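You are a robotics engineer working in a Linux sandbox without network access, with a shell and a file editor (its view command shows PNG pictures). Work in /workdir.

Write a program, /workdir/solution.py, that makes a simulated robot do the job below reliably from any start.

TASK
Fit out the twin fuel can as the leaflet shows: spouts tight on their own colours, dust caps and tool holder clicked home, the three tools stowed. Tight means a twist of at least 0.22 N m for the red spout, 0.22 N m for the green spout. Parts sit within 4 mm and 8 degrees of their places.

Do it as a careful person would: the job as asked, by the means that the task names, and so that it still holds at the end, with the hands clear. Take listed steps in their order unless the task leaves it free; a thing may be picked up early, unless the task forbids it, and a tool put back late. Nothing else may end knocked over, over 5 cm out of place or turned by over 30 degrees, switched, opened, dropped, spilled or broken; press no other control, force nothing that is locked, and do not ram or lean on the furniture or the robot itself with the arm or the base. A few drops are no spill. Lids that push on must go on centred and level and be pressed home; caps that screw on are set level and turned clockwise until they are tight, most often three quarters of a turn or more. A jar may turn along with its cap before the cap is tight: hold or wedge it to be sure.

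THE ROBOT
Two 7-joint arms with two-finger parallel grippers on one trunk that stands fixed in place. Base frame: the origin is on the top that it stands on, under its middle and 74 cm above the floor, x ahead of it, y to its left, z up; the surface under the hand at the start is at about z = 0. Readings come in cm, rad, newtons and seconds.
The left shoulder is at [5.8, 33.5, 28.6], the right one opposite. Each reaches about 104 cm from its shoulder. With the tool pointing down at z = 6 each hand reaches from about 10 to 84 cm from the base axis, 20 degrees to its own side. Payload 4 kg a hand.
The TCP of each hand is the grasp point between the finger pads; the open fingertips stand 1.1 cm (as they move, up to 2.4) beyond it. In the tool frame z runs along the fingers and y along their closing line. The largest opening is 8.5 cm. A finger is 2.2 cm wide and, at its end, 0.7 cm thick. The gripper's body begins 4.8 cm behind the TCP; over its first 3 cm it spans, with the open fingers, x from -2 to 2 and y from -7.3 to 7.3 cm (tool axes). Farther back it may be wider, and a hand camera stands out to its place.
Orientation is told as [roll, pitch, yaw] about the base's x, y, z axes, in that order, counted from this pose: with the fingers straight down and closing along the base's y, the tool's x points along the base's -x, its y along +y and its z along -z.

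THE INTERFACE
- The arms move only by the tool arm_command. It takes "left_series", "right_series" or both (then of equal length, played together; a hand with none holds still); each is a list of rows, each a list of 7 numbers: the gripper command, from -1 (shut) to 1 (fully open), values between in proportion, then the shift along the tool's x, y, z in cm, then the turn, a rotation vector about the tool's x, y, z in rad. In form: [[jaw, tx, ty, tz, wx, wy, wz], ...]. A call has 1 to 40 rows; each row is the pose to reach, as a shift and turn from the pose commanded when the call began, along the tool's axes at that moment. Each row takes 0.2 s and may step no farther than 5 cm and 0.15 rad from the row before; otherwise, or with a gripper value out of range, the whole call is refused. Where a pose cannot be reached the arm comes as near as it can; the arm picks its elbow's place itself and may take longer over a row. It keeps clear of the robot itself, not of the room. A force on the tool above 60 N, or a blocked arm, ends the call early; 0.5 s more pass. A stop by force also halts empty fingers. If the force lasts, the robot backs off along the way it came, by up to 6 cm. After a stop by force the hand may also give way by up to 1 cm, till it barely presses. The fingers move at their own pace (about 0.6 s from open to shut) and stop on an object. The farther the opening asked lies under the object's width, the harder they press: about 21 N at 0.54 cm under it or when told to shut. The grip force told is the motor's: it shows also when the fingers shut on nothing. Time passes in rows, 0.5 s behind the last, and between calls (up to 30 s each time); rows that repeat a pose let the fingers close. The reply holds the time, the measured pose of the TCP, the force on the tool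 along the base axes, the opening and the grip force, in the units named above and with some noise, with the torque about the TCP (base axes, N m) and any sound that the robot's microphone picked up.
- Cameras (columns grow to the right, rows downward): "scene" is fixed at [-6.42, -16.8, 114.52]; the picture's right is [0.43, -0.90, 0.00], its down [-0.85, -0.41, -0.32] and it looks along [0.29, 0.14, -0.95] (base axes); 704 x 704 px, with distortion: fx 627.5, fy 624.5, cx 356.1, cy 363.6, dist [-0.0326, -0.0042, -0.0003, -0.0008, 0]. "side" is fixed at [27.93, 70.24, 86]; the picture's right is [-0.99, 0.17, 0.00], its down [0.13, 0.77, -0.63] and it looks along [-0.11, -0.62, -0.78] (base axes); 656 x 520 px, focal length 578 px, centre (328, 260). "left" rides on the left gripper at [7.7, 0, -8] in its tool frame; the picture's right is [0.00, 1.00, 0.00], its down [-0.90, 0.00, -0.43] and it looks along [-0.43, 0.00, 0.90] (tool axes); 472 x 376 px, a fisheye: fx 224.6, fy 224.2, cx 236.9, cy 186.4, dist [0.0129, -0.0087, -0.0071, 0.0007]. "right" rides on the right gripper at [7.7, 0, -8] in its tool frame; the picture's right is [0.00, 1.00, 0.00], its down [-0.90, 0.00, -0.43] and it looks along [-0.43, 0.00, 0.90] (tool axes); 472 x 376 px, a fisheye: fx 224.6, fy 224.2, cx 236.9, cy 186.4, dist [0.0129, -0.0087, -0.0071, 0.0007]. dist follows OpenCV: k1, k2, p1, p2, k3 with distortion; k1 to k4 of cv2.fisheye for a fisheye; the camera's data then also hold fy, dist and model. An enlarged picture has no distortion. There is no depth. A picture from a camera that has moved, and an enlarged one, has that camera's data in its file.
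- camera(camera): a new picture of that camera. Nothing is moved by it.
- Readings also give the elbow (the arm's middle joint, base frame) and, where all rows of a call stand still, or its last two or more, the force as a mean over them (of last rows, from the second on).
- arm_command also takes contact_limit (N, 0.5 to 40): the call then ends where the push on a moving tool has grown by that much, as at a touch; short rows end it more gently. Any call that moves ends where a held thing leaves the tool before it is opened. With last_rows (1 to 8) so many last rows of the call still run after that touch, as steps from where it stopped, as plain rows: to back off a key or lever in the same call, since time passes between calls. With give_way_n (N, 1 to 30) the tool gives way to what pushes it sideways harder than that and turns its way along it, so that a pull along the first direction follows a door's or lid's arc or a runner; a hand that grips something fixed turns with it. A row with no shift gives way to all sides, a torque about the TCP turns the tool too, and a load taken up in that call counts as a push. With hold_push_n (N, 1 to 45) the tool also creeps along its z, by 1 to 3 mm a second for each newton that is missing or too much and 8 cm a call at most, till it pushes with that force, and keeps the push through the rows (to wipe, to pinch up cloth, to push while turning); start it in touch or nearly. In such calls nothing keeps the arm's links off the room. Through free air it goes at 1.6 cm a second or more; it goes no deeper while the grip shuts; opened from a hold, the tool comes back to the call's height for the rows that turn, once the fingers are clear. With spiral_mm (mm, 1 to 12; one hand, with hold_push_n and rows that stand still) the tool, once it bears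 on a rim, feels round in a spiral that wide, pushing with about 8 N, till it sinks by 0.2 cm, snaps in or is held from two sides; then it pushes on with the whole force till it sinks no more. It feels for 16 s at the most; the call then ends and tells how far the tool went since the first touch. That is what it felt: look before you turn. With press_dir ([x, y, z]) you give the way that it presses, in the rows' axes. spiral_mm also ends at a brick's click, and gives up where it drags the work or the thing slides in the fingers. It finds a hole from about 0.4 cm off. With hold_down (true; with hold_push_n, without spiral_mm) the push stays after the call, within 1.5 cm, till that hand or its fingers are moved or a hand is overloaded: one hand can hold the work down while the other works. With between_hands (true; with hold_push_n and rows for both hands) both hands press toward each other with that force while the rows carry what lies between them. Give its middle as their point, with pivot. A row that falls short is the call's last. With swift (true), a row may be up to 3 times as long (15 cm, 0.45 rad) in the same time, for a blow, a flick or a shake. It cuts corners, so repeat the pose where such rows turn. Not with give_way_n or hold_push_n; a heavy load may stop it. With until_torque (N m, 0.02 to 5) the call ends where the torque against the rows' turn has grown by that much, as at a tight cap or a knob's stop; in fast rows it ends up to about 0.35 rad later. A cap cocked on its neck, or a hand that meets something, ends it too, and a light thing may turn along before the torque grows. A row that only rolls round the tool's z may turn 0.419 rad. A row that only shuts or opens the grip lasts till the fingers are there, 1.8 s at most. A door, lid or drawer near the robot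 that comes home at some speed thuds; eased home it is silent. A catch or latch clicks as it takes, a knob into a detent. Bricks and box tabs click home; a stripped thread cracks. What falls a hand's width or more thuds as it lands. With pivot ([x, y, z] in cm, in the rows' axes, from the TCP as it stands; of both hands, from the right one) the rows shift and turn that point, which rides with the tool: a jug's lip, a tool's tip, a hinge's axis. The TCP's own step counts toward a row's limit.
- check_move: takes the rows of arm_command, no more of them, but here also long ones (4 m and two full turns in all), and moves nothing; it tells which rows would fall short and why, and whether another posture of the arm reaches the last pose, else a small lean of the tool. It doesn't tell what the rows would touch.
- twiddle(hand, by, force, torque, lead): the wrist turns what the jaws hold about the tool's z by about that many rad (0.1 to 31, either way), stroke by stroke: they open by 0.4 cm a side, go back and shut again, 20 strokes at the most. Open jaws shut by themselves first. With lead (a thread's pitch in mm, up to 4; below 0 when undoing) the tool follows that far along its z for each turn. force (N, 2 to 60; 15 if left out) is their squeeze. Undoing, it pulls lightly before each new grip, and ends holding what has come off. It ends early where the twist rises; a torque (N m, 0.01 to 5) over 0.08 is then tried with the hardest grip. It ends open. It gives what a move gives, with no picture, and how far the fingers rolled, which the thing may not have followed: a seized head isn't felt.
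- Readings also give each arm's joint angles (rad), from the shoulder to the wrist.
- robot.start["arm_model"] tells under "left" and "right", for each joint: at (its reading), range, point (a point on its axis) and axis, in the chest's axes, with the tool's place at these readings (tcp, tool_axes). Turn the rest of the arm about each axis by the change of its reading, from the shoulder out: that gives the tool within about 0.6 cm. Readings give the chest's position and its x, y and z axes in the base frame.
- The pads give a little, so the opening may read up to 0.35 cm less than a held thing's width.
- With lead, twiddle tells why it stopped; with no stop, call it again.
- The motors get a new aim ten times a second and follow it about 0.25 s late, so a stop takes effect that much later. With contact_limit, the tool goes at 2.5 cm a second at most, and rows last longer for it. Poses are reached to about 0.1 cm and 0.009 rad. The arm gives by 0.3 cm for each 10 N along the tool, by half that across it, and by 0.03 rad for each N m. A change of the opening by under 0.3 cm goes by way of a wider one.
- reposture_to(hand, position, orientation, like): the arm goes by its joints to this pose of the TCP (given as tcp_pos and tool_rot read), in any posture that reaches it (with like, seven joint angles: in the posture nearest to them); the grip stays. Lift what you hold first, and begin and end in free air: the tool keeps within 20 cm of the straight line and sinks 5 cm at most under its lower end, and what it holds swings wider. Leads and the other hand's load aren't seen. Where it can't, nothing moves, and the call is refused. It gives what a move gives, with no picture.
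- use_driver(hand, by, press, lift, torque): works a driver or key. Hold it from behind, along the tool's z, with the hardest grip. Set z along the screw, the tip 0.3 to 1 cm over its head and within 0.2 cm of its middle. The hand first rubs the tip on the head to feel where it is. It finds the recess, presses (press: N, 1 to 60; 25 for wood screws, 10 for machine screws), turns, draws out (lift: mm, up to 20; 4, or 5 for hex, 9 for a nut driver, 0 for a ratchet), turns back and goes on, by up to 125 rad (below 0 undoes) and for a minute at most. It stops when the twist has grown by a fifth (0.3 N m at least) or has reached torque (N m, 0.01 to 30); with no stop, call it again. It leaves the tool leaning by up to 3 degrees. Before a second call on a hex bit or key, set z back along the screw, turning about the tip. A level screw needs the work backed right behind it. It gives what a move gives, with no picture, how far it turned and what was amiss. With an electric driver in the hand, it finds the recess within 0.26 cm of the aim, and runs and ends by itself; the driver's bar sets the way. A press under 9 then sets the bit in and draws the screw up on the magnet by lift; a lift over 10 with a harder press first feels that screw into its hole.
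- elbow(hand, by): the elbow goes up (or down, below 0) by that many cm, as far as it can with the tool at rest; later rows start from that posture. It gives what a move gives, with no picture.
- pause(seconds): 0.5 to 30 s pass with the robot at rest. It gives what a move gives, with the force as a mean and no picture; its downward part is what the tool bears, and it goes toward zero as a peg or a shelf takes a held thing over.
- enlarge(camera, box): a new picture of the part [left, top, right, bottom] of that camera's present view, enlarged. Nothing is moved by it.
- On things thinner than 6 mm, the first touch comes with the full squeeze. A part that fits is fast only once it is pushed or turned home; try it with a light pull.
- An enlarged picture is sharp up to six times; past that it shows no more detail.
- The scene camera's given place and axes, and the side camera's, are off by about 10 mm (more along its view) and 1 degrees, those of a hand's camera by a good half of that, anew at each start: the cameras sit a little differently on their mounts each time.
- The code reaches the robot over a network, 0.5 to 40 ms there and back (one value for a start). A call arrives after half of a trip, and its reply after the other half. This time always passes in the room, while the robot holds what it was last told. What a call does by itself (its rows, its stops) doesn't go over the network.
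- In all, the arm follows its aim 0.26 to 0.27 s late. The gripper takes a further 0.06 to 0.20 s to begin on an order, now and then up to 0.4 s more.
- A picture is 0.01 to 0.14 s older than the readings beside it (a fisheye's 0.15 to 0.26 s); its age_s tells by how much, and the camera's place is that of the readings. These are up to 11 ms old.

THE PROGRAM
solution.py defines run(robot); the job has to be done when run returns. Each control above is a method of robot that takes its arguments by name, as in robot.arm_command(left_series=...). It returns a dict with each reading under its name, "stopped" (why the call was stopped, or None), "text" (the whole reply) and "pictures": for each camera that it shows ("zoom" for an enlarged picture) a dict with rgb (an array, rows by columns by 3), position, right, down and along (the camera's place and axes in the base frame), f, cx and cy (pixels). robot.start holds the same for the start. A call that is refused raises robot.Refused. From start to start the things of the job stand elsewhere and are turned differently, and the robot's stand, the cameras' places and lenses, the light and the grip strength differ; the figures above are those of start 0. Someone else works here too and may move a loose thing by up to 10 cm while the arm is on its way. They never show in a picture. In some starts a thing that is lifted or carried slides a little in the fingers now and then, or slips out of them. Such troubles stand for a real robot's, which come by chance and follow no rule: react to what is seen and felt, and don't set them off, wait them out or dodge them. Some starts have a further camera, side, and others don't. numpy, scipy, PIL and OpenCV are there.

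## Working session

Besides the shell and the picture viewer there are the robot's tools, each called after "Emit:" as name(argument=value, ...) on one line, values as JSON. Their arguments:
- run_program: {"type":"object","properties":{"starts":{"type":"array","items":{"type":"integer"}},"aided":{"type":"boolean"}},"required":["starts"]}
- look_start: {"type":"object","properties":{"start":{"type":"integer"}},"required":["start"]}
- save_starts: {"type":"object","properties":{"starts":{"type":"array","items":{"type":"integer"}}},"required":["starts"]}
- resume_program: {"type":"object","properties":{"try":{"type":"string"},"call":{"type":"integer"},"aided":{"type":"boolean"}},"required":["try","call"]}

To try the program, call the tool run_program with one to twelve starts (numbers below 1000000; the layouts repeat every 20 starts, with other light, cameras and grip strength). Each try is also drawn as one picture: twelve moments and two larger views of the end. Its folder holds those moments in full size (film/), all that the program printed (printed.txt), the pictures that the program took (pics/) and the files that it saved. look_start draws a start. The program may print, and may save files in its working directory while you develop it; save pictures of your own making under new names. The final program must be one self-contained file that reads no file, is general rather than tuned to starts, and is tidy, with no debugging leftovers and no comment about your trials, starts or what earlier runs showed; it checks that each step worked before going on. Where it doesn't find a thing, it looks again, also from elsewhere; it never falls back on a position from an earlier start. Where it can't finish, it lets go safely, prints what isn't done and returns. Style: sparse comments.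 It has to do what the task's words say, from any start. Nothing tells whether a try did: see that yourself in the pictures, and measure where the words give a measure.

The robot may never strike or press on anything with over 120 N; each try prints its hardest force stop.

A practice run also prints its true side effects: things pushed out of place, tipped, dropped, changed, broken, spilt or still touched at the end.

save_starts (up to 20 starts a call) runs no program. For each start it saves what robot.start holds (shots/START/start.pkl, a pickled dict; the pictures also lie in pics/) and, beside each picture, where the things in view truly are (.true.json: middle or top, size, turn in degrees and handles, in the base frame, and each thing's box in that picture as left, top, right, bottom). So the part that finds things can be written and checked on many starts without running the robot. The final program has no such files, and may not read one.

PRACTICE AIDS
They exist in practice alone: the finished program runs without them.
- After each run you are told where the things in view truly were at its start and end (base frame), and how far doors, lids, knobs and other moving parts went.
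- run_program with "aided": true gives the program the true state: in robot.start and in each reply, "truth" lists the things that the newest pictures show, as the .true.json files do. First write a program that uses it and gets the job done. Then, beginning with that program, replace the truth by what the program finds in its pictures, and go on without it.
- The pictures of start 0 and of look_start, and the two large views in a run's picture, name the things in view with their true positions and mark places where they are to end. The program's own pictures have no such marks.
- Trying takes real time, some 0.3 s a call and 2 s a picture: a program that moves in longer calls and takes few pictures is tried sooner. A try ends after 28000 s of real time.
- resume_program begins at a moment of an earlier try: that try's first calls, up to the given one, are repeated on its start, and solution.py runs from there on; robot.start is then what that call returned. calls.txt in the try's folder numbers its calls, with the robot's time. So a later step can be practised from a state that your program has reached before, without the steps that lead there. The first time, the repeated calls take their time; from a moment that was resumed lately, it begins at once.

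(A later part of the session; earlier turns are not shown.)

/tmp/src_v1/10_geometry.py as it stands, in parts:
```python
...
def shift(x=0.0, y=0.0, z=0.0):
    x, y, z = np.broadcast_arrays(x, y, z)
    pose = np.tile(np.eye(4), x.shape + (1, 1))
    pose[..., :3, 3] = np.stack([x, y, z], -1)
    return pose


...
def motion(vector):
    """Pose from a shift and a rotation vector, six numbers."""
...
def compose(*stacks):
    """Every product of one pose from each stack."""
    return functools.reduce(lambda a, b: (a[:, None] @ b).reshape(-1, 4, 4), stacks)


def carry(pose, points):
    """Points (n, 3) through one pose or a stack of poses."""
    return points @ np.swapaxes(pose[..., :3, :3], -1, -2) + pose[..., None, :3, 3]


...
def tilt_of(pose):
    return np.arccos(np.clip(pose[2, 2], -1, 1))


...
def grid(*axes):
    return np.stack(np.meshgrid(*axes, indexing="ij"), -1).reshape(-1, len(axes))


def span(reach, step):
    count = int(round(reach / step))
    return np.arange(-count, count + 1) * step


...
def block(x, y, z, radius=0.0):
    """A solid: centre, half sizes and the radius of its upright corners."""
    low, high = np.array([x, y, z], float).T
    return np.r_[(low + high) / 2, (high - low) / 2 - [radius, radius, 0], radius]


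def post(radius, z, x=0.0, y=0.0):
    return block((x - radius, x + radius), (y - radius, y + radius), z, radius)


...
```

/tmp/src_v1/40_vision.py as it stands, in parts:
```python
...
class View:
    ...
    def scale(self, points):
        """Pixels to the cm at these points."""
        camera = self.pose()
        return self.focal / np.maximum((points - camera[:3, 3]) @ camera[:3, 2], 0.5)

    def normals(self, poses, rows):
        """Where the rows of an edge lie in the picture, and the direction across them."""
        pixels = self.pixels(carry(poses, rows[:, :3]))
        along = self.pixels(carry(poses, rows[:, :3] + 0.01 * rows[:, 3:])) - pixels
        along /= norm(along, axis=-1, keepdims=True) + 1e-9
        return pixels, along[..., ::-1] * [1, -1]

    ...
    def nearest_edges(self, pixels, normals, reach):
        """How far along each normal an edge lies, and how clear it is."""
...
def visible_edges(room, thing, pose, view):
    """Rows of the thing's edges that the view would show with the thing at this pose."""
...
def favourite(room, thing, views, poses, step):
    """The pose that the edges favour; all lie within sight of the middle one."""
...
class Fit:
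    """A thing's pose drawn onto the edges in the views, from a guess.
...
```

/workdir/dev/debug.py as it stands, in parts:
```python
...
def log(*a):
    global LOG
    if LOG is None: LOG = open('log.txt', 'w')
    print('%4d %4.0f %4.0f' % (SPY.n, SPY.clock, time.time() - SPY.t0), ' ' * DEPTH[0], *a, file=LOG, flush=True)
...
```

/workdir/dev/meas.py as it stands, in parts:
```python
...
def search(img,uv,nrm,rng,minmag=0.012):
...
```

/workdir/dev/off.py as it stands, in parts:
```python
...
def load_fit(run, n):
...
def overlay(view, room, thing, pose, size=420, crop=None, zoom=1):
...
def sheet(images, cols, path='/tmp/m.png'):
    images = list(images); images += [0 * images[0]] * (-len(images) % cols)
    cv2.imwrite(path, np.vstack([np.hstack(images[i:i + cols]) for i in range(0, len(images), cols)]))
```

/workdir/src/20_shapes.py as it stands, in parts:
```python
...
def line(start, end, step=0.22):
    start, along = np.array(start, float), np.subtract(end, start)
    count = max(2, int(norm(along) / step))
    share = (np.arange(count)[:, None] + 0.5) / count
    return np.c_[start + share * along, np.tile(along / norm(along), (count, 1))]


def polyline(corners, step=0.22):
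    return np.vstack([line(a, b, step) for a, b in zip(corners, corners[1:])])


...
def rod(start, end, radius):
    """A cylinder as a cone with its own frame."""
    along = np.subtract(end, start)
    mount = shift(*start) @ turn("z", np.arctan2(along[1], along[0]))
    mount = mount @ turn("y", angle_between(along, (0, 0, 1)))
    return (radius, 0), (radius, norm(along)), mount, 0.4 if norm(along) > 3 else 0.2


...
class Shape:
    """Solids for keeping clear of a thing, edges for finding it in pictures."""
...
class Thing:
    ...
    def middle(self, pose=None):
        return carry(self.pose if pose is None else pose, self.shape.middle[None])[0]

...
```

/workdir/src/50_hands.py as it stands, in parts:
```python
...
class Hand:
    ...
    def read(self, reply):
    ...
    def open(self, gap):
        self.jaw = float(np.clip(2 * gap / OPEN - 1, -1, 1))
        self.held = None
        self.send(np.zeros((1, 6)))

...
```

View /tmp/m.png

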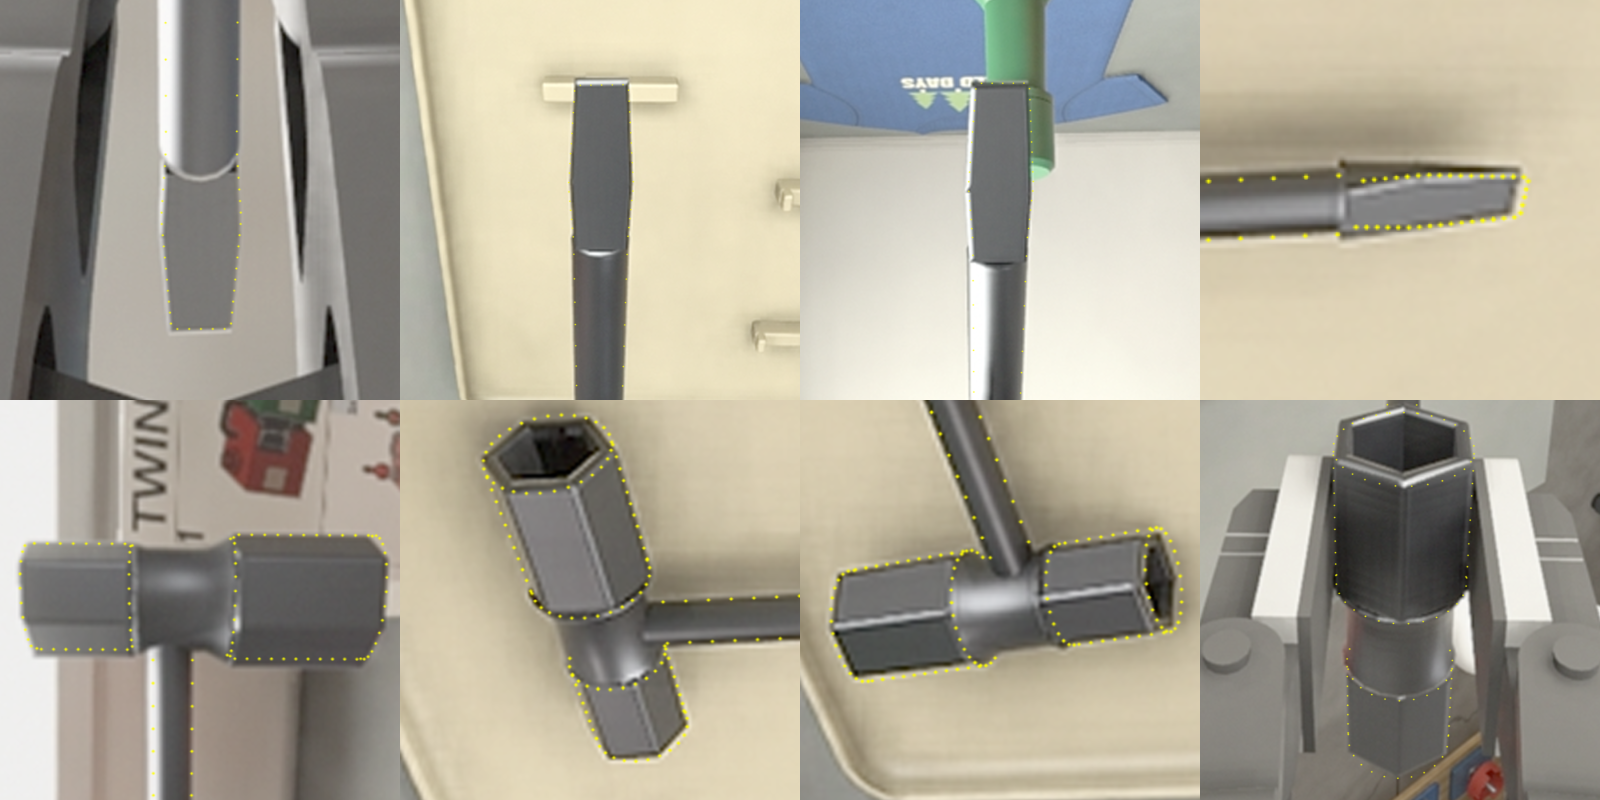

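```bash
cd /workdir && export OMP_NUM_THREADS=1 OPENBLAS_NUM_THREADS=1; cat > /tmp/a.py <<'E'
exec(open('/workdir/dev/off.py').read())
def model(p):
    H=p['H']
    blade=[(p['w0'],p['t0'],0),(p['w1'],p['t1'],p['z1']),(p['w2'],p['t2'],p['z2'])]
    edges=[polyline([(sx*x,sy*y,z) for x,y,z in blade],0.12) for sx in(-1,1) for sy in(-1,1)]
    edges+=[line((-p['w0'],0,0),(p['w0'],0,0),0.08)]
    socks=[(p['R'],p['a0'],p['a1']),(p['r'],p['b0'],p['b1'])]
    for R,xo,xi in socks:
        cs=[(R*np.sin(a),H+R*np.cos(a)) for a in np.arange(7)*np.pi/3]
        edges+=[polyline([(xo,y,z) for y,z in cs])]+[line((xo,y,z),(xi,y,z),0.3) for y,z in cs[:6]]
        edges+=[polyline([(xi,y,z) for y,z in cs],0.3)]
    cones=[rod((0,0,p['z2']),(0,0,14.2),p['rs'])]
    def body(points):
        x,y,z=np.moveaxis(points,-1,0)
        size=np.interp(x,(p['a0'],p['a1'],p['a1']+0.1,p['b1']-0.1,p['b1'],p['b0']),(p['R'],p['R'],0.85,0.85,p['r'],p['r']),left=0,right=0)
        head=np.maximum(np.abs(y)/0.866,np.abs(y)*0.577+np.abs(z-H))<size-0.02
        w,t=(np.interp(z,(0,p['z1'],p['z2']),v,left=0,right=0) for v in list(zip(*blade))[:2])
        return head|(np.hypot(x,y)<p['rs']-0.02)&(z>p['z2'])&(z<H)|(np.abs(x)<w-0.015)&(np.abs(y)<t-0.015)
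    return Shape([post(0.4,(0,14)),block((-3.4,2.45),(-1.1,1.1),(14,16.1))],edges,cones,body)
p=dict(H=15.03,w0=0.32,t0=0.05,w1=0.39,t1=0.2,z1=1.3,w2=0.34,t2=0.32,z2=2.15,R=1.08,a0=-3.4,a1=-1.0,r=0.92,b0=2.42,b1=0.7,rs=0.38)
sets=[('030_start78',217),('030_start78',224),('030_start73',233),('030_start78',214),('030_start63',231),('030_start63',232),('030_start63',234),('030_start61',219),('030_start61',221),('030_start61',223),('030_start61',228),('030_start63',236),('030_start63',238)]
D=[load_fit(*s) for s in sets]
def refit(d,first=False):
    th=d['thing']; th.shape=model(p); t=d['truth'][0]
    pose=d['result']
    pose=shift(*(np.array(t['centre'])+[0.07,0.02,-0.03]-th.middle(pose)))@pose
    guess=d['result'] if not first else pose
    if first:
        c=th.middle(pose); near=compose(shift(*c)[None],motion(np.c_[np.zeros((125,3)),grid(*[span(0.08,0.04)]*3)]),(shift(*-c)@pose)[None])
        guess=favourite(d['job'].room,th,d['views'],near,0.2)
    f=Fit(d['job'].room,th,d['views'],pose,shift(*th.middle(pose)),[0.03,0.03,0.03,.1,.1,.1],guess,0.3 if first else 0.12); d['result']=f.pose; d['sup']=f.support
    return th.middle(f.pose)-t['centre'],np.degrees(tilt_of(f.pose))-t['tilt']
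def score(q):
    sh=model(q); tot=0
    for d in D:
        d['thing'].shape=sh
        for v in d['views']:
            rows=visible_edges(d['job'].room,d['thing'],d['result'],v)
            if len(rows)<3: continue
            px,n=v.normals(d['result'],rows); sc=np.median(v.scale(carry(d['result'],rows[:,:3])))
            off,cl=v.nearest_edges(px,n,max(2,0.12*sc)); tot+=(cl*np.exp(-(off/max(0.7,0.03*sc))**2)).mean()
    return tot
for it in range(3):
    for d in D: e=refit(d,it==0); print(it,'%.2f'%d['sup'],e[0],'%.1f'%e[1]) if it==2 else 0
    best=score(p)
    for k in p:
        for sgn in (1,-1):
            moved=False
            while True:
                q=dict(p); q[k]+=sgn*(0.04 if k in('z1','z2','a1','b1') else 0.015); s=score(q)
                if s>best+0.003: best,p,moved=s,q,True
                else: break
            if moved: break
    print('%.2f'%best,{k:round(v,3) for k,v in p.items()},flush=True)
ims=[]
for i,k,crop in ((6,1,(0,0,1.5,2)),(9,1,(0,0,1.5,2.5)),(11,1,(0,0,1.5,2.5)),(0,1,(0,0,1.5,2.5)),(6,0,(-0.5,0,15,3.5)),(0,1,(-0.5,0,15,3.5)),(11,0,(-0.5,0,15,3.5)),(9,0,(-0.5,0,15,3.2))):
    d=D[i]; refit(d); v=d['views'][k]; v.raw=(255*(v.raw/255.)**0.6).astype('u1')
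    ims.append(overlay(v,d['job'].room,d['thing'],d['result'],380,crop,2))
sheet(ims,4)
E
time python /tmp/a.py
```

```text
16.64 {'H': 15.03, 'w0': 0.305, 't0': 0.05, 'w1': 0.375, 't1': 0.2, 'z1': 1.34, 'w2': 0.355, 't2': 0.305, 'z2': 2.11, 'R': 1.08, 'a0': -3.385, 'a1': -1.0, 'r': 0.92, 'b0': 2.405, 'b1': 0.7, 'rs': 0.38}
17.45 {'H': 15.03, 'w0': 0.305, 't0': 0.05, 'w1': 0.375, 't1': 0.185, 'z1': 1.34, 'w2': 0.355, 't2': 0.305, 'z2': 2.07, 'R': 1.08, 'a0': -3.385, 'a1': -1.0, 'r': 0.92, 'b0': 2.39, 'b1': 0.7, 'rs': 0.38}
2 0.92 [ 0.11 -0.04  0.06] 0.3
2 0.93 [0.1  0.02 0.03] 0.4
2 0.85 [-0.04 -0.1  -0.02] 0.3
2 0.92 [ 0.04  0.02 -0.02] 0.2
2 0.90 [ 0.1   0.06 -0.01] 0.5
2 0.90 [ 0.03 -0.03 -0.  ] 0.6
2 0.89 [0.07 0.01 0.02] 0.7
2 0.94 [ 0.08 -0.01 -0.04] 5.3
2 0.91 [-0.04  0.06  0.02] 1.3
2 0.88 [0.01 0.01 0.03] -0.4
2 0.61 [ 0.08 -0.02 -0.04] -1.2
2 0.87 [ 0.04 -0.    0.09] 0.6
2 0.87 [ 0.03  0.02 -0.04] 0.5
17.88 {'H': 15.03, 'w0': 0.305, 't0': 0.05, 'w1': 0.375, 't1': 0.185, 'z1': 1.34, 'w2': 0.34, 't2': 0.305, 'z2': 2.07, 'R': 1.08, 'a0': -3.385, 'a1': -1.0, 'r': 0.92, 'b0': 2.375, 'b1': 0.7, 'rs': 0.38}
real	2m16.474s
user	2m15.717s
sys	0m0.456s
```

View /tmp/m.png

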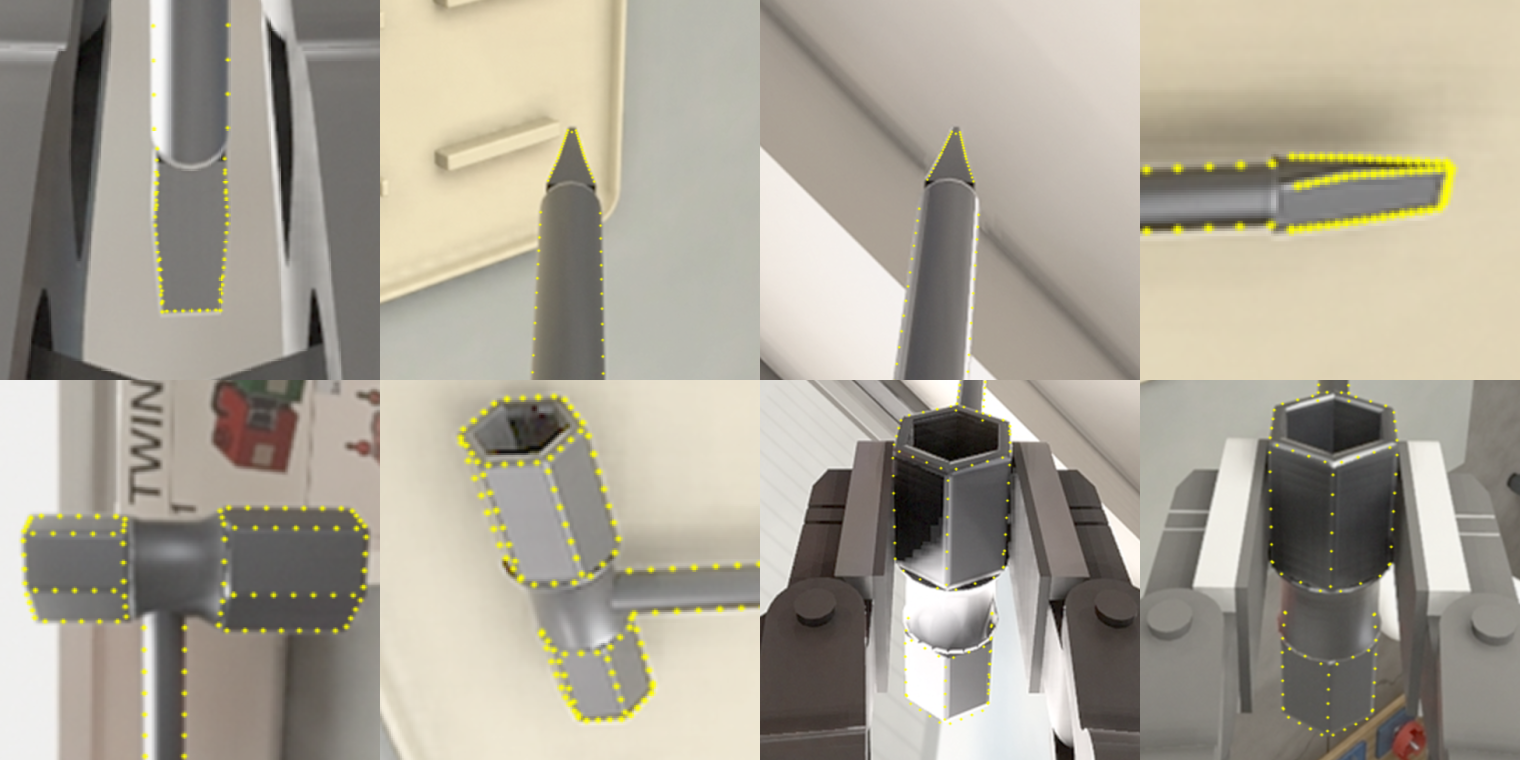

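```bash
cd /workdir && f=runs/030_start73/log.txt; grep -n -B7 -A3 "fetch the right arm fell short" $f | cut -c1-9,20-230; grep -B4 -A14 "choose no hand can bring the dust" $f | cut -c1-5,16-200; grep -B12 "take the spanner left" $f | cut -c1-5,16-200
```

```text
234- 395   fetch spout of the green side
235- 395    choose right lean -15 w 2.5 open 3.6 cost 0.7
236- 397    REFUSED reposture_to it found no way there; nothing moved
237- 398    REFUSED reposture_to it found no way there; nothing moved
238- 399    REFUSED reposture_to it found no way there; nothing moved
239- 400    REFUSED reposture_to it found no way there; nothing moved
240- 404    arm_command ['right hand out of reach, approached as far as the arm can: row 1 (row 1: the arm would meet the other arm; short by 0.8 cm and 0.0 rad)']
241: 404    !! fetch the right arm fell short
242- 404   !! install the right arm fell short
243- 404  SNAP 404 spout of the green side
244- 404  install spout of the green side
 630  SNAP 630 dust cap of the green side
 630  install dust cap of the green side
 630   locate dust cap of the green side
 630   fetch dust cap of the green side
 630     !! choose no hand can bring the dust cap of the green side to its place
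 630    !! fetch no hand can bring the dust cap of the green side to its place
 630   !! install no hand can bring the dust cap of the green side to its place
 630  SNAP 630 dust cap of the green side
 630  install dust cap of the green side
 630   locate dust cap of the green side
 630    inspect dust cap of the green side
 637      fit146 dust cap of th v2 sup 0.90 n 200 mid [31.44 20.61  1.27] tilt 0.1  moved 0.16 err [-0.06  0.01  0.17] true tilt 0 yaw 69.0
 637      fit147 dust cap of th v2 sup 0.73 n 192 mid [31.44 20.61  1.07] tilt 179.8 x -163 z -130 moved 0.04 err [-0.06  0.01 -0.03] true tilt 0 yaw 69.0
 637   fetch dust cap of the green side
 637    choose right lean -15 w 2.5 open 4.5 cost 1.8
 646     fit148 dust cap of th v1 sup 0.84 n 100 mid [31.49 20.55  1.12] tilt 0.1  moved 0.46 err [-0.01 -0.05  0.02] true tilt 0 yaw 69.0
 646     fit149 dust cap of th v1 sup 0.84 n 100 mid [31.49 20.55  1.11] tilt 0.1  moved 0.01 err [-0.01 -0.05  0.01] true tilt 0 yaw 69.0
 649     fit150 dust cap of th v1 sup 0.85 n 95 mid [31.51 20.52  1.04] tilt 0.0  moved 0.08 err [ 0.01 -0.08 -0.06] true tilt 0 yaw 69.0
 649     fit151 dust cap of th v2 sup 0.89 n 196 mid [31.5  20.52  1.04] tilt 0.0  moved 0.02 err [-0.   -0.08 -0.06] true tilt 0 yaw 69.0
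1022     fit235 spanner v1 sup 0.68 n 186 mid [ 47.96 -15.65   2.09] tilt 91.5 x -139 z 132 moved 0.07 err [-0.04 -0.05  0.49] true tilt 89 yaw -139.0
1025     fit236 spanner v1 sup 0.70 n 189 mid [ 47.98 -15.66   2.  ] tilt 92.3 x -139 z 131 moved 0.17 err [-0.02 -0.06  0.4 ] true tilt 89 yaw -139.0
1025     fit237 spanner v2 sup 0.70 n 394 mid [ 47.99 -15.66   2.03] tilt 92.8 x -140 z 131 moved 0.28 err [-0.01 -0.06  0.43] true tilt 89 yaw -139.0
1033    take r [ 47.68 -15.19   3.82] tilt 18 F[ 0.   -0.06  0.4 ] T[ 0.02 -0.02  0.04] gap 0.83 q7 1.44 held [ 52.96 -21.99   2.55] tilt 92.8 grip 31.0
1037     fit238 spanner v2 sup 0.62 n 245 mid [ 47.99 -15.69  14.09] tilt 92.7 x -140 z 131 moved 0.09 err [0.09 0.11 0.39] true tilt 90 yaw -140.0
1037     fit239 spanner v2 sup 0.74 n 243 mid [ 47.88 -15.79  13.59] tilt 90.4 x -140 z 130 moved 0.59 err [-0.02  0.01 -0.11] true tilt 90 yaw -140.0
1037    feel [-8.43  0.01  2.7 ] r [ 47.76 -15.23  15.95] tilt 18 F[-0.24 -0.13 -0.74] T[-0.02 -0.04  0.02] gap 0.83 q7 1.51 held [ 52.75 -22.22  13.8 ] tilt 90.4
1037   pass_over right spanner
1044     fit240 spanner v2 sup 0.78 n 245 mid [36.67  6.15 33.74] tilt 44.0 x 180 z 90 moved 0.09 err [-0.03  0.15 -0.16] true tilt 43 yaw 175.0
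1044     fit241 spanner v2 sup 0.78 n 245 mid [36.67  6.15 33.74] tilt 44.0 x 180 z 90 moved 0.09 err [-0.03  0.15 -0.16] true tilt 43 yaw 175.0
1044    feel [-8.45  0.03  2.73] r [36.17  4.74 35.77] tilt 44 F[ 0.11  0.01 -1.44] T[-0.03 -0.01 -0.02] gap 0.83 q7 1.22 held [36.2   0.56 27.94] tilt 44.0
1057     arm_command ['stopped in row 1 (right hand): the held thing left the tool; the commanded pose is now the measured one']
1057     !! take the spanner left the fingers
```

```bash
cd /workdir && for s in 61 63 65 68 72 73 78; do echo "== $s"; awk '/ install /&&!/!!/{printf " | %s%s:", substr($5,1,4), substr($6,1,1)} / lower -> /{printf " %s", $6} / push [0-9]/{printf " P%s", $5} /heard/{printf " H"} / sits False/{printf " NOSIT"} /resists ->/{printf " R%s",$6}' runs/030_start$s/log.txt | cut -c1-330; echo; done; sed -n '/install sealing ring of the red/,/SNAP/p' runs/030_start62/log.txt | grep -E "fit|lower|push|brought" | tail -9 | cut -c1-5,16-190
```

```text
== 61
 | sealr: 0.43 | sealr: 0.66 | strao: 0.15 | strao: 0.29 | spouo: 0.88 | spouo: 0.94 | dustc: | dustc: 0.09 H P12 | dustc: 0.11 H P12 | toolh: H -0.03 P12 | wedg: 6.91 P6 | cray: 0.02 | span: | span: 8.67 P6

== 63
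 | sealr: 0.27 | sealr: 0.64 | strao: | strao: 0.27 | strao: 0.14 | spouo: 1.5 P6 | spouo: 0.89 | dustc: 0.13 H P12 | dustc: | dustc: 0.02 H P12 | toolh: H -0.07 P12 | wedg: 0.08 | cray: 0.0 | span: | span: | span: | span: | span: | span: | span: | span:

== 65
 | sealr: 0.59 | sealr: 0.5 | strao: 0.3 | strao: 0.14 | spouo: 0.98 | spouo: 0.85 | spouo: | dustc: | dustc: | dustc: | dustc: H | dustc: | dustc: | dustc: | dustc:

== 68
 | sealr: 0.53 | sealr: 0.65 | strao: 0.11 | strao: 0.09 | spouo: 0.77 | spouo: | spouo: 0.88 | dustc: 0.1 H P12 | dustc: 0.06 H P12 | toolh: H -0.06 P12 | wedg: 0.05 | cray: 0.06 | span: | span: | span: | span: | span: | span: | span: | span:

== 72
 | sealr: 0.26 | sealr: 0.09 | strao: 0.07 | strao: | strao: 0.2 | spouo: 0.94 | spouo: 0.82 | spouo: | spouo: | spouo: | spouo: | spouo: | spouo: | spouo:

== 73
 | sealr: 0.32 | sealr: 0.76 | strao: 0.18 | strao: -0.03 | spouo: 0.95 | spouo: | spouo: 0.76 | dustc: | dustc: 0.13 H P12 | dustc: | dustc: 0.11 H P12 | toolh: H -0.07 P12 | wedg: 6.87 P6 | cray: 0.08 | span: | span: H | span: | span: | span: | span: | span: | span:

== 78
 | sealr: 0.71 | sealr: 0.81 P6 | strao: 0.04 | strao: 0.05 | spouo: 0.89 | spouo: 0.84 | dustc: 0.09 H P12 | dustc: 0.12 H P12 | toolh: H -0.04 P12 | wedg: 0.02 | cray: 0.03 | span: H | span: | span: | span: | span: | span: | span: | span:

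 110     fit36 can v2 sup 0.81 n 760 mid [45.53  2.61 10.8 ] tilt 0.0 x 175 z -30 moved 0.03 err [ 0.03  0.08 -0.03] true tilt 0 yaw 175.0
 113     fit37 sealing ring o v1 sup 0.86 n 201 mid [54.45  0.86 20.64] tilt 0.6  moved 0.01 err [-0.05 -0.04 -0.06] true tilt 0 yaw -53.0
 113     fit38 sealing ring o v1 sup 0.86 n 201 mid [54.45  0.86 20.64] tilt 0.6  moved 0.01 err [-0.05 -0.04 -0.06] true tilt 0 yaw -53.0
 115     fit39 can v4 sup 0.81 n 1411 mid [45.53  2.59 10.8 ] tilt 0.0 x 175 z -76 moved 0.02 err [0.03 0.06 0.15] true tilt 0 yaw 175.0
 121   brought r [54.61  0.93 21.47] tilt 2 F[0.4 0.6 0.1] T[ 0.01 -0.01  0.  ] gap 5.2 q7 -1.18 held [54.66  0.92 19.59] tilt 0.1
 122   lower -> 2.17 r [54.55  0.94 20.8 ] tilt 2 F[-0.7  0.8 -0.5] T[-0.01  0.02  0.02] gap 5.2 q7 -1.19 held [54.6   0.93 18.92] tilt 0.1
 123   push 6 r [54.53  0.92 18.91] tilt 1 F[-0.77 -0.6   2.63] T[-0.03  0.    0.  ] gap 5.2 q7 -1.19 held [54.56  0.9  17.03] tilt 0.7
 128     fit40 can v2 sup 0.87 n 899 mid [45.54  2.64 10.8 ] tilt 0.0 x 175 z -155 moved 0.05 err [0.04 0.11 0.23] true tilt 0 yaw 175.0
 128    fit41 sealing ring o v2 sup 0.79 n 270 mid [54.52  0.89 17.04] tilt 0.5  moved 0.12 err [ 0.02 -0.01 -0.06] true tilt 0 yaw -53.0
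```

```bash
cd /workdir && sed -n '/install sealing ring of the green/,$p' runs/030_start62/log.txt | grep -E "fit|lower|push|brought|arm_command|!!" | sed -n 10,30p | cut -c1-5,16-260; grep -h -B1 -A3 "lower -> 6\.[89]" runs/030_start{61,73}/log.txt | cut -c1-5,16-200
```

```text
 157     fit51 sealing ring o v1 sup 0.93 n 200 mid [36.21  2.34 20.64] tilt 0.7  moved 0.01 err [ 0.01 -0.06 -0.06] true tilt 1 yaw -141.0
 157     fit52 sealing ring o v1 sup 0.93 n 200 mid [36.21  2.34 20.64] tilt 0.7  moved 0.01 err [ 0.01 -0.06 -0.06] true tilt 1 yaw -141.0
 159     fit53 can v4 sup 0.83 n 1575 mid [45.51  2.63 10.8 ] tilt 0.0 x 175 z -165 moved 0.01 err [0.01 0.1  0.14] true tilt 0 yaw 175.0
 165   brought r [35.88  2.43 21.31] tilt 13 F[-0.6  0.6  0. ] T[-0.02  0.   -0.03] gap 5.2 q7 -0.85 held [36.31  2.57 19.53] tilt 0.1
 166    arm_command ["stopped in row 8 (right hand): the force on the tool changed by as much as was asked; the commanded pose now lies on the row's line, as far along as the tool got"]
 166   lower -> 1.79 r [35.92  2.31 20.32] tilt 13 F[-0.4 -0.7 -0.3] T[-0.01 -0.04  0.02] gap 5.2 q7 -0.85 held [36.35  2.45 18.54] tilt 0.1
 167    arm_command ['the right tool went since the first touch: [0.09, -0.34, -0.18]']
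 167   push 6 r [35.99  1.94 20.  ] tilt 13 F[-0.25 -0.19  5.76] T[-0.02 -0.04 -0.06] gap 5.2 q7 -0.84 held [36.43  2.1  18.23] tilt 0.5
 168    arm_command ["stopped in row 3 (right hand): the force on the tool changed by as much as was asked; the commanded pose now lies on the row's line, as far along as the tool got"]
 168   lower -> 1.47 r [35.99  1.93 19.99] tilt 14 F[-0.3 -0.8  1.9] T[ 0.03 -0.01 -0.03] gap 5.2 q7 -0.85 held [36.44  2.09 18.22] tilt 0.8
 169   !! install the sealing ring of the green side catches on its way in
 174     fit54 sealing ring o v1 sup 0.80 n 190 mid [36.29  2.54 23.96] tilt 23.5  moved 0.10 err [-0.01 -0.06 -0.24] true tilt 27 yaw -138.0
 174     fit55 sealing ring o v1 sup 0.91 n 189 mid [36.34  2.53 24.13] tilt 25.2  moved 0.12 err [ 0.04 -0.07 -0.07] true tilt 27 yaw -138.0
 176     fit56 can v2 sup 0.86 n 891 mid [45.47  2.42 10.8 ] tilt 0.0 x 177 z -158 moved 0.10 err [ 0.06  0.09 -0.29] true tilt 0 yaw 177.0
 179     fit57 sealing ring o v1 sup 0.93 n 190 mid [36.22  1.94 20.65] tilt 0.8  moved 0.01 err [ 0.02 -0.06 -0.05] true tilt 1 yaw -141.0
 179     fit58 sealing ring o v1 sup 0.93 n 190 mid [36.22  1.94 20.65] tilt 0.8  moved 0.01 err [ 0.02 -0.06 -0.05] true tilt 1 yaw -141.0
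 181     fit59 can v4 sup 0.89 n 1647 mid [45.46  2.41 10.8 ] tilt 0.0 x 177 z -167 moved 0.01 err [ 0.05  0.08 -0.24] true tilt 0 yaw 177.0
 187   brought r [35.23  1.81 20.97] tilt 39 F[0.  0.  0.9] T[ 0.   -0.03 -0.01] gap 5.2 q7 -1.87 held [36.16  2.05 19.62] tilt 0.4
 188    arm_command ["stopped in row 11 (right hand): the force on the tool changed by as much as was asked; the commanded pose now lies on the row's line, as far along as the tool got"]
 188   lower -> 1.16 r [35.27  1.71 19.26] tilt 38 F[ 0.1  0.6 -0.3] T[-0.04 -0.08  0.06] gap 5.2 q7 -1.97 held [36.2   1.94 17.91] tilt 0.2
 189    arm_command ['the right tool went since the first touch: [0.19, -0.26, -0.08]', 'stopped in row 4 (right hand): the held thing left the tool; the commanded pose is now the measured one']
 765    arm_command ["stopped in row 4 (right hand): the force on the tool changed by as much as was asked; the commanded pose now lies on the row's line, as far along as the tool got"]
 765   lower -> 6.91 r [34.41 -6.41 27.67] tilt 105 F[1.1 0.5 1.3] T[ 0.05 -0.07  0.01] gap 5.18 q7 -0.12 held [34.1  -5.07 18.41] tilt 0.2
 766    arm_command ['the right tool went since the first touch: [-0.1, -0.02, -0.04]']
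 766   push 6 r [34.34 -6.46 20.85] tilt 106 F[0.06 0.25 3.79] T[0.17 0.08 0.11] gap 5.18 q7 0.04 held [34.05 -5.   11.61] tilt 0.7
 769   let_go right
--
 804    arm_command ["stopped in row 4 (left hand): the force on the tool changed by as much as was asked; the commanded pose now lies on the row's line, as far along as the tool got"]
 804   lower -> 6.87 l [37.84  2.02 29.59] tilt 1 F[0.2 0.3 0.1] T[0.05 0.   0.01] gap 2.18 q7 0.72 held [37.81  2.1  18.37] tilt 0.4
 805    arm_command ['the left tool went since the first touch: [0.1, -0.3, -6.78]', 'stopped in row 4 (left hand): it sank and bears again, or is held from two sides; the commanded pose is 
 805   push 6 l [37.92  1.69 22.79] tilt 1 F[-0.27  0.36  3.2 ] T[0.01 0.   0.  ] gap 2.18 q7 0.69 held [37.66  1.73 11.58] tilt 0.9
 808   let_go left
```

```bash
cd /workdir && export OMP_NUM_THREADS=1 OPENBLAS_NUM_THREADS=1; cat > /tmp/a.py <<'E'
exec(open('/workdir/dev/off.py').read())
import re
for s in (61,62,63,68,73,78):
    run=f'030_start{s}'; step=''; out=''
    for l in open(f'runs/{run}/log.txt'):
        m=re.search(r'  install (.*)',l)
        if m: step=m[1]
        m=re.search(r'fit(\d+) can v4',l)
        if m and step and 'spanner' not in step:
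            d=load_fit(run,int(m[1])); can=d['thing']; P=d['result']
            r=[Fit(d['job'].room,can,vs,P,shift(*P[:3,3]),[0.1,0.1,1e-3,1e-4,1e-4,1e-4],None,0.15) for vs in ([d['views'][2]],[d['views'][0]])]
            out+=' | %s %s %s %.2f'%(step[:3],np.rint(100*(r[0].pose-P)[:2,3]).astype(int),np.rint(100*(r[1].pose-P)[:2,3]).astype(int),r[0].support)
    print(s,re.sub(r'\[ +','[',out))
E
python /tmp/a.py
```

```text
61  | sea [4 -3] [1 0] 0.72 | sea [-1  0] [2 -2] 0.80 | str [1 1] [0 -1] 0.89 | str [-2  0] [-1 -2] 0.91 | spo [1 1] [0 0] 0.80 | spo [-4  1] [0 -2] 0.80 | dus [5 2] [-1  0] 0.76 | dus [1 3] [2 2] 0.60 | too [2 -8] [0 0] 0.29 | wed [-1  0] [-3  1] 0.64 | cra [-1  0] [0 0] 0.79
62  | sea [-1  0] [1 -1] 0.75 | sea [3 -2] [-2 -1] 0.71 | sea [-4 -4] [2 -1] 0.80
63  | sea [-1  0] [-1 -1] 0.71 | sea [-2  1] [5 2] 0.83 | str [1 1] [1 0] 0.83 | str [-2 -1] [1 2] 0.89 | spo [0 -1] [1 1] 0.87 | spo [3 0] [2 2] 0.79 | dus [0 0] [0 1] 0.86 | dus [1 -4] [0 1] 0.79 | too [-1  2] [-1  3] 0.17 | wed [-1  1] [-2  2] 0.85 | cra [-3 -3] [-3 -3] 0.90
68  | sea [-2 -2] [2 2] 0.79 | sea [0 0] [1 -1] 0.77 | str [-1 -1] [1 0] 0.73 | str [0 0] [2 0] 0.86 | spo [-3  3] [-3  2] 0.75 | spo [1 1] [-1 -5] 0.89 | dus [0 2] [0 0] 0.70 | dus [-1 -2] [1 -2] 0.73 | too [-2  2] [-5  2] 0.47 | wed [-1 -1] [0 0] 0.84 | cra [-1 -2] [0 -2] 0.86
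73  | sea [0 9] [2 3] 0.74 | sea [-1  1] [-1 -2] 0.80 | str [0 2] [2 0] 0.83 | str [-2 -1] [-1  0] 0.80 | spo [1 0] [-4  0] 0.90 | spo [-3  2] [0 -2] 0.88 | dus [-1 -1] [2 3] 0.81 | dus [1 1] [0 0] 0.75 | too [0 0] [0 0] 0.00 | wed [-3  8] [-3 11] 0.84 | cra [-3 -4] [-2  1] 0.75
78  | sea [-1  0] [0 0] 0.84 | sea [-1  0] [0 -1] 0.86 | str [-2  0] [0 -2] 0.89 | str [0 5] [-1  0] 0.84 | spo [0 3] [0 0] 0.73 | spo [-1 -1] [-1  2] 0.89 | dus [1 -2] [0 -3] 0.72 | dus [2 2] [-1  1] 0.73 | too [4 -1] [0 2] 0.27 | wed [0 2] [0 1] 0.90 | cra [1 8] [3 4] 0.92
```

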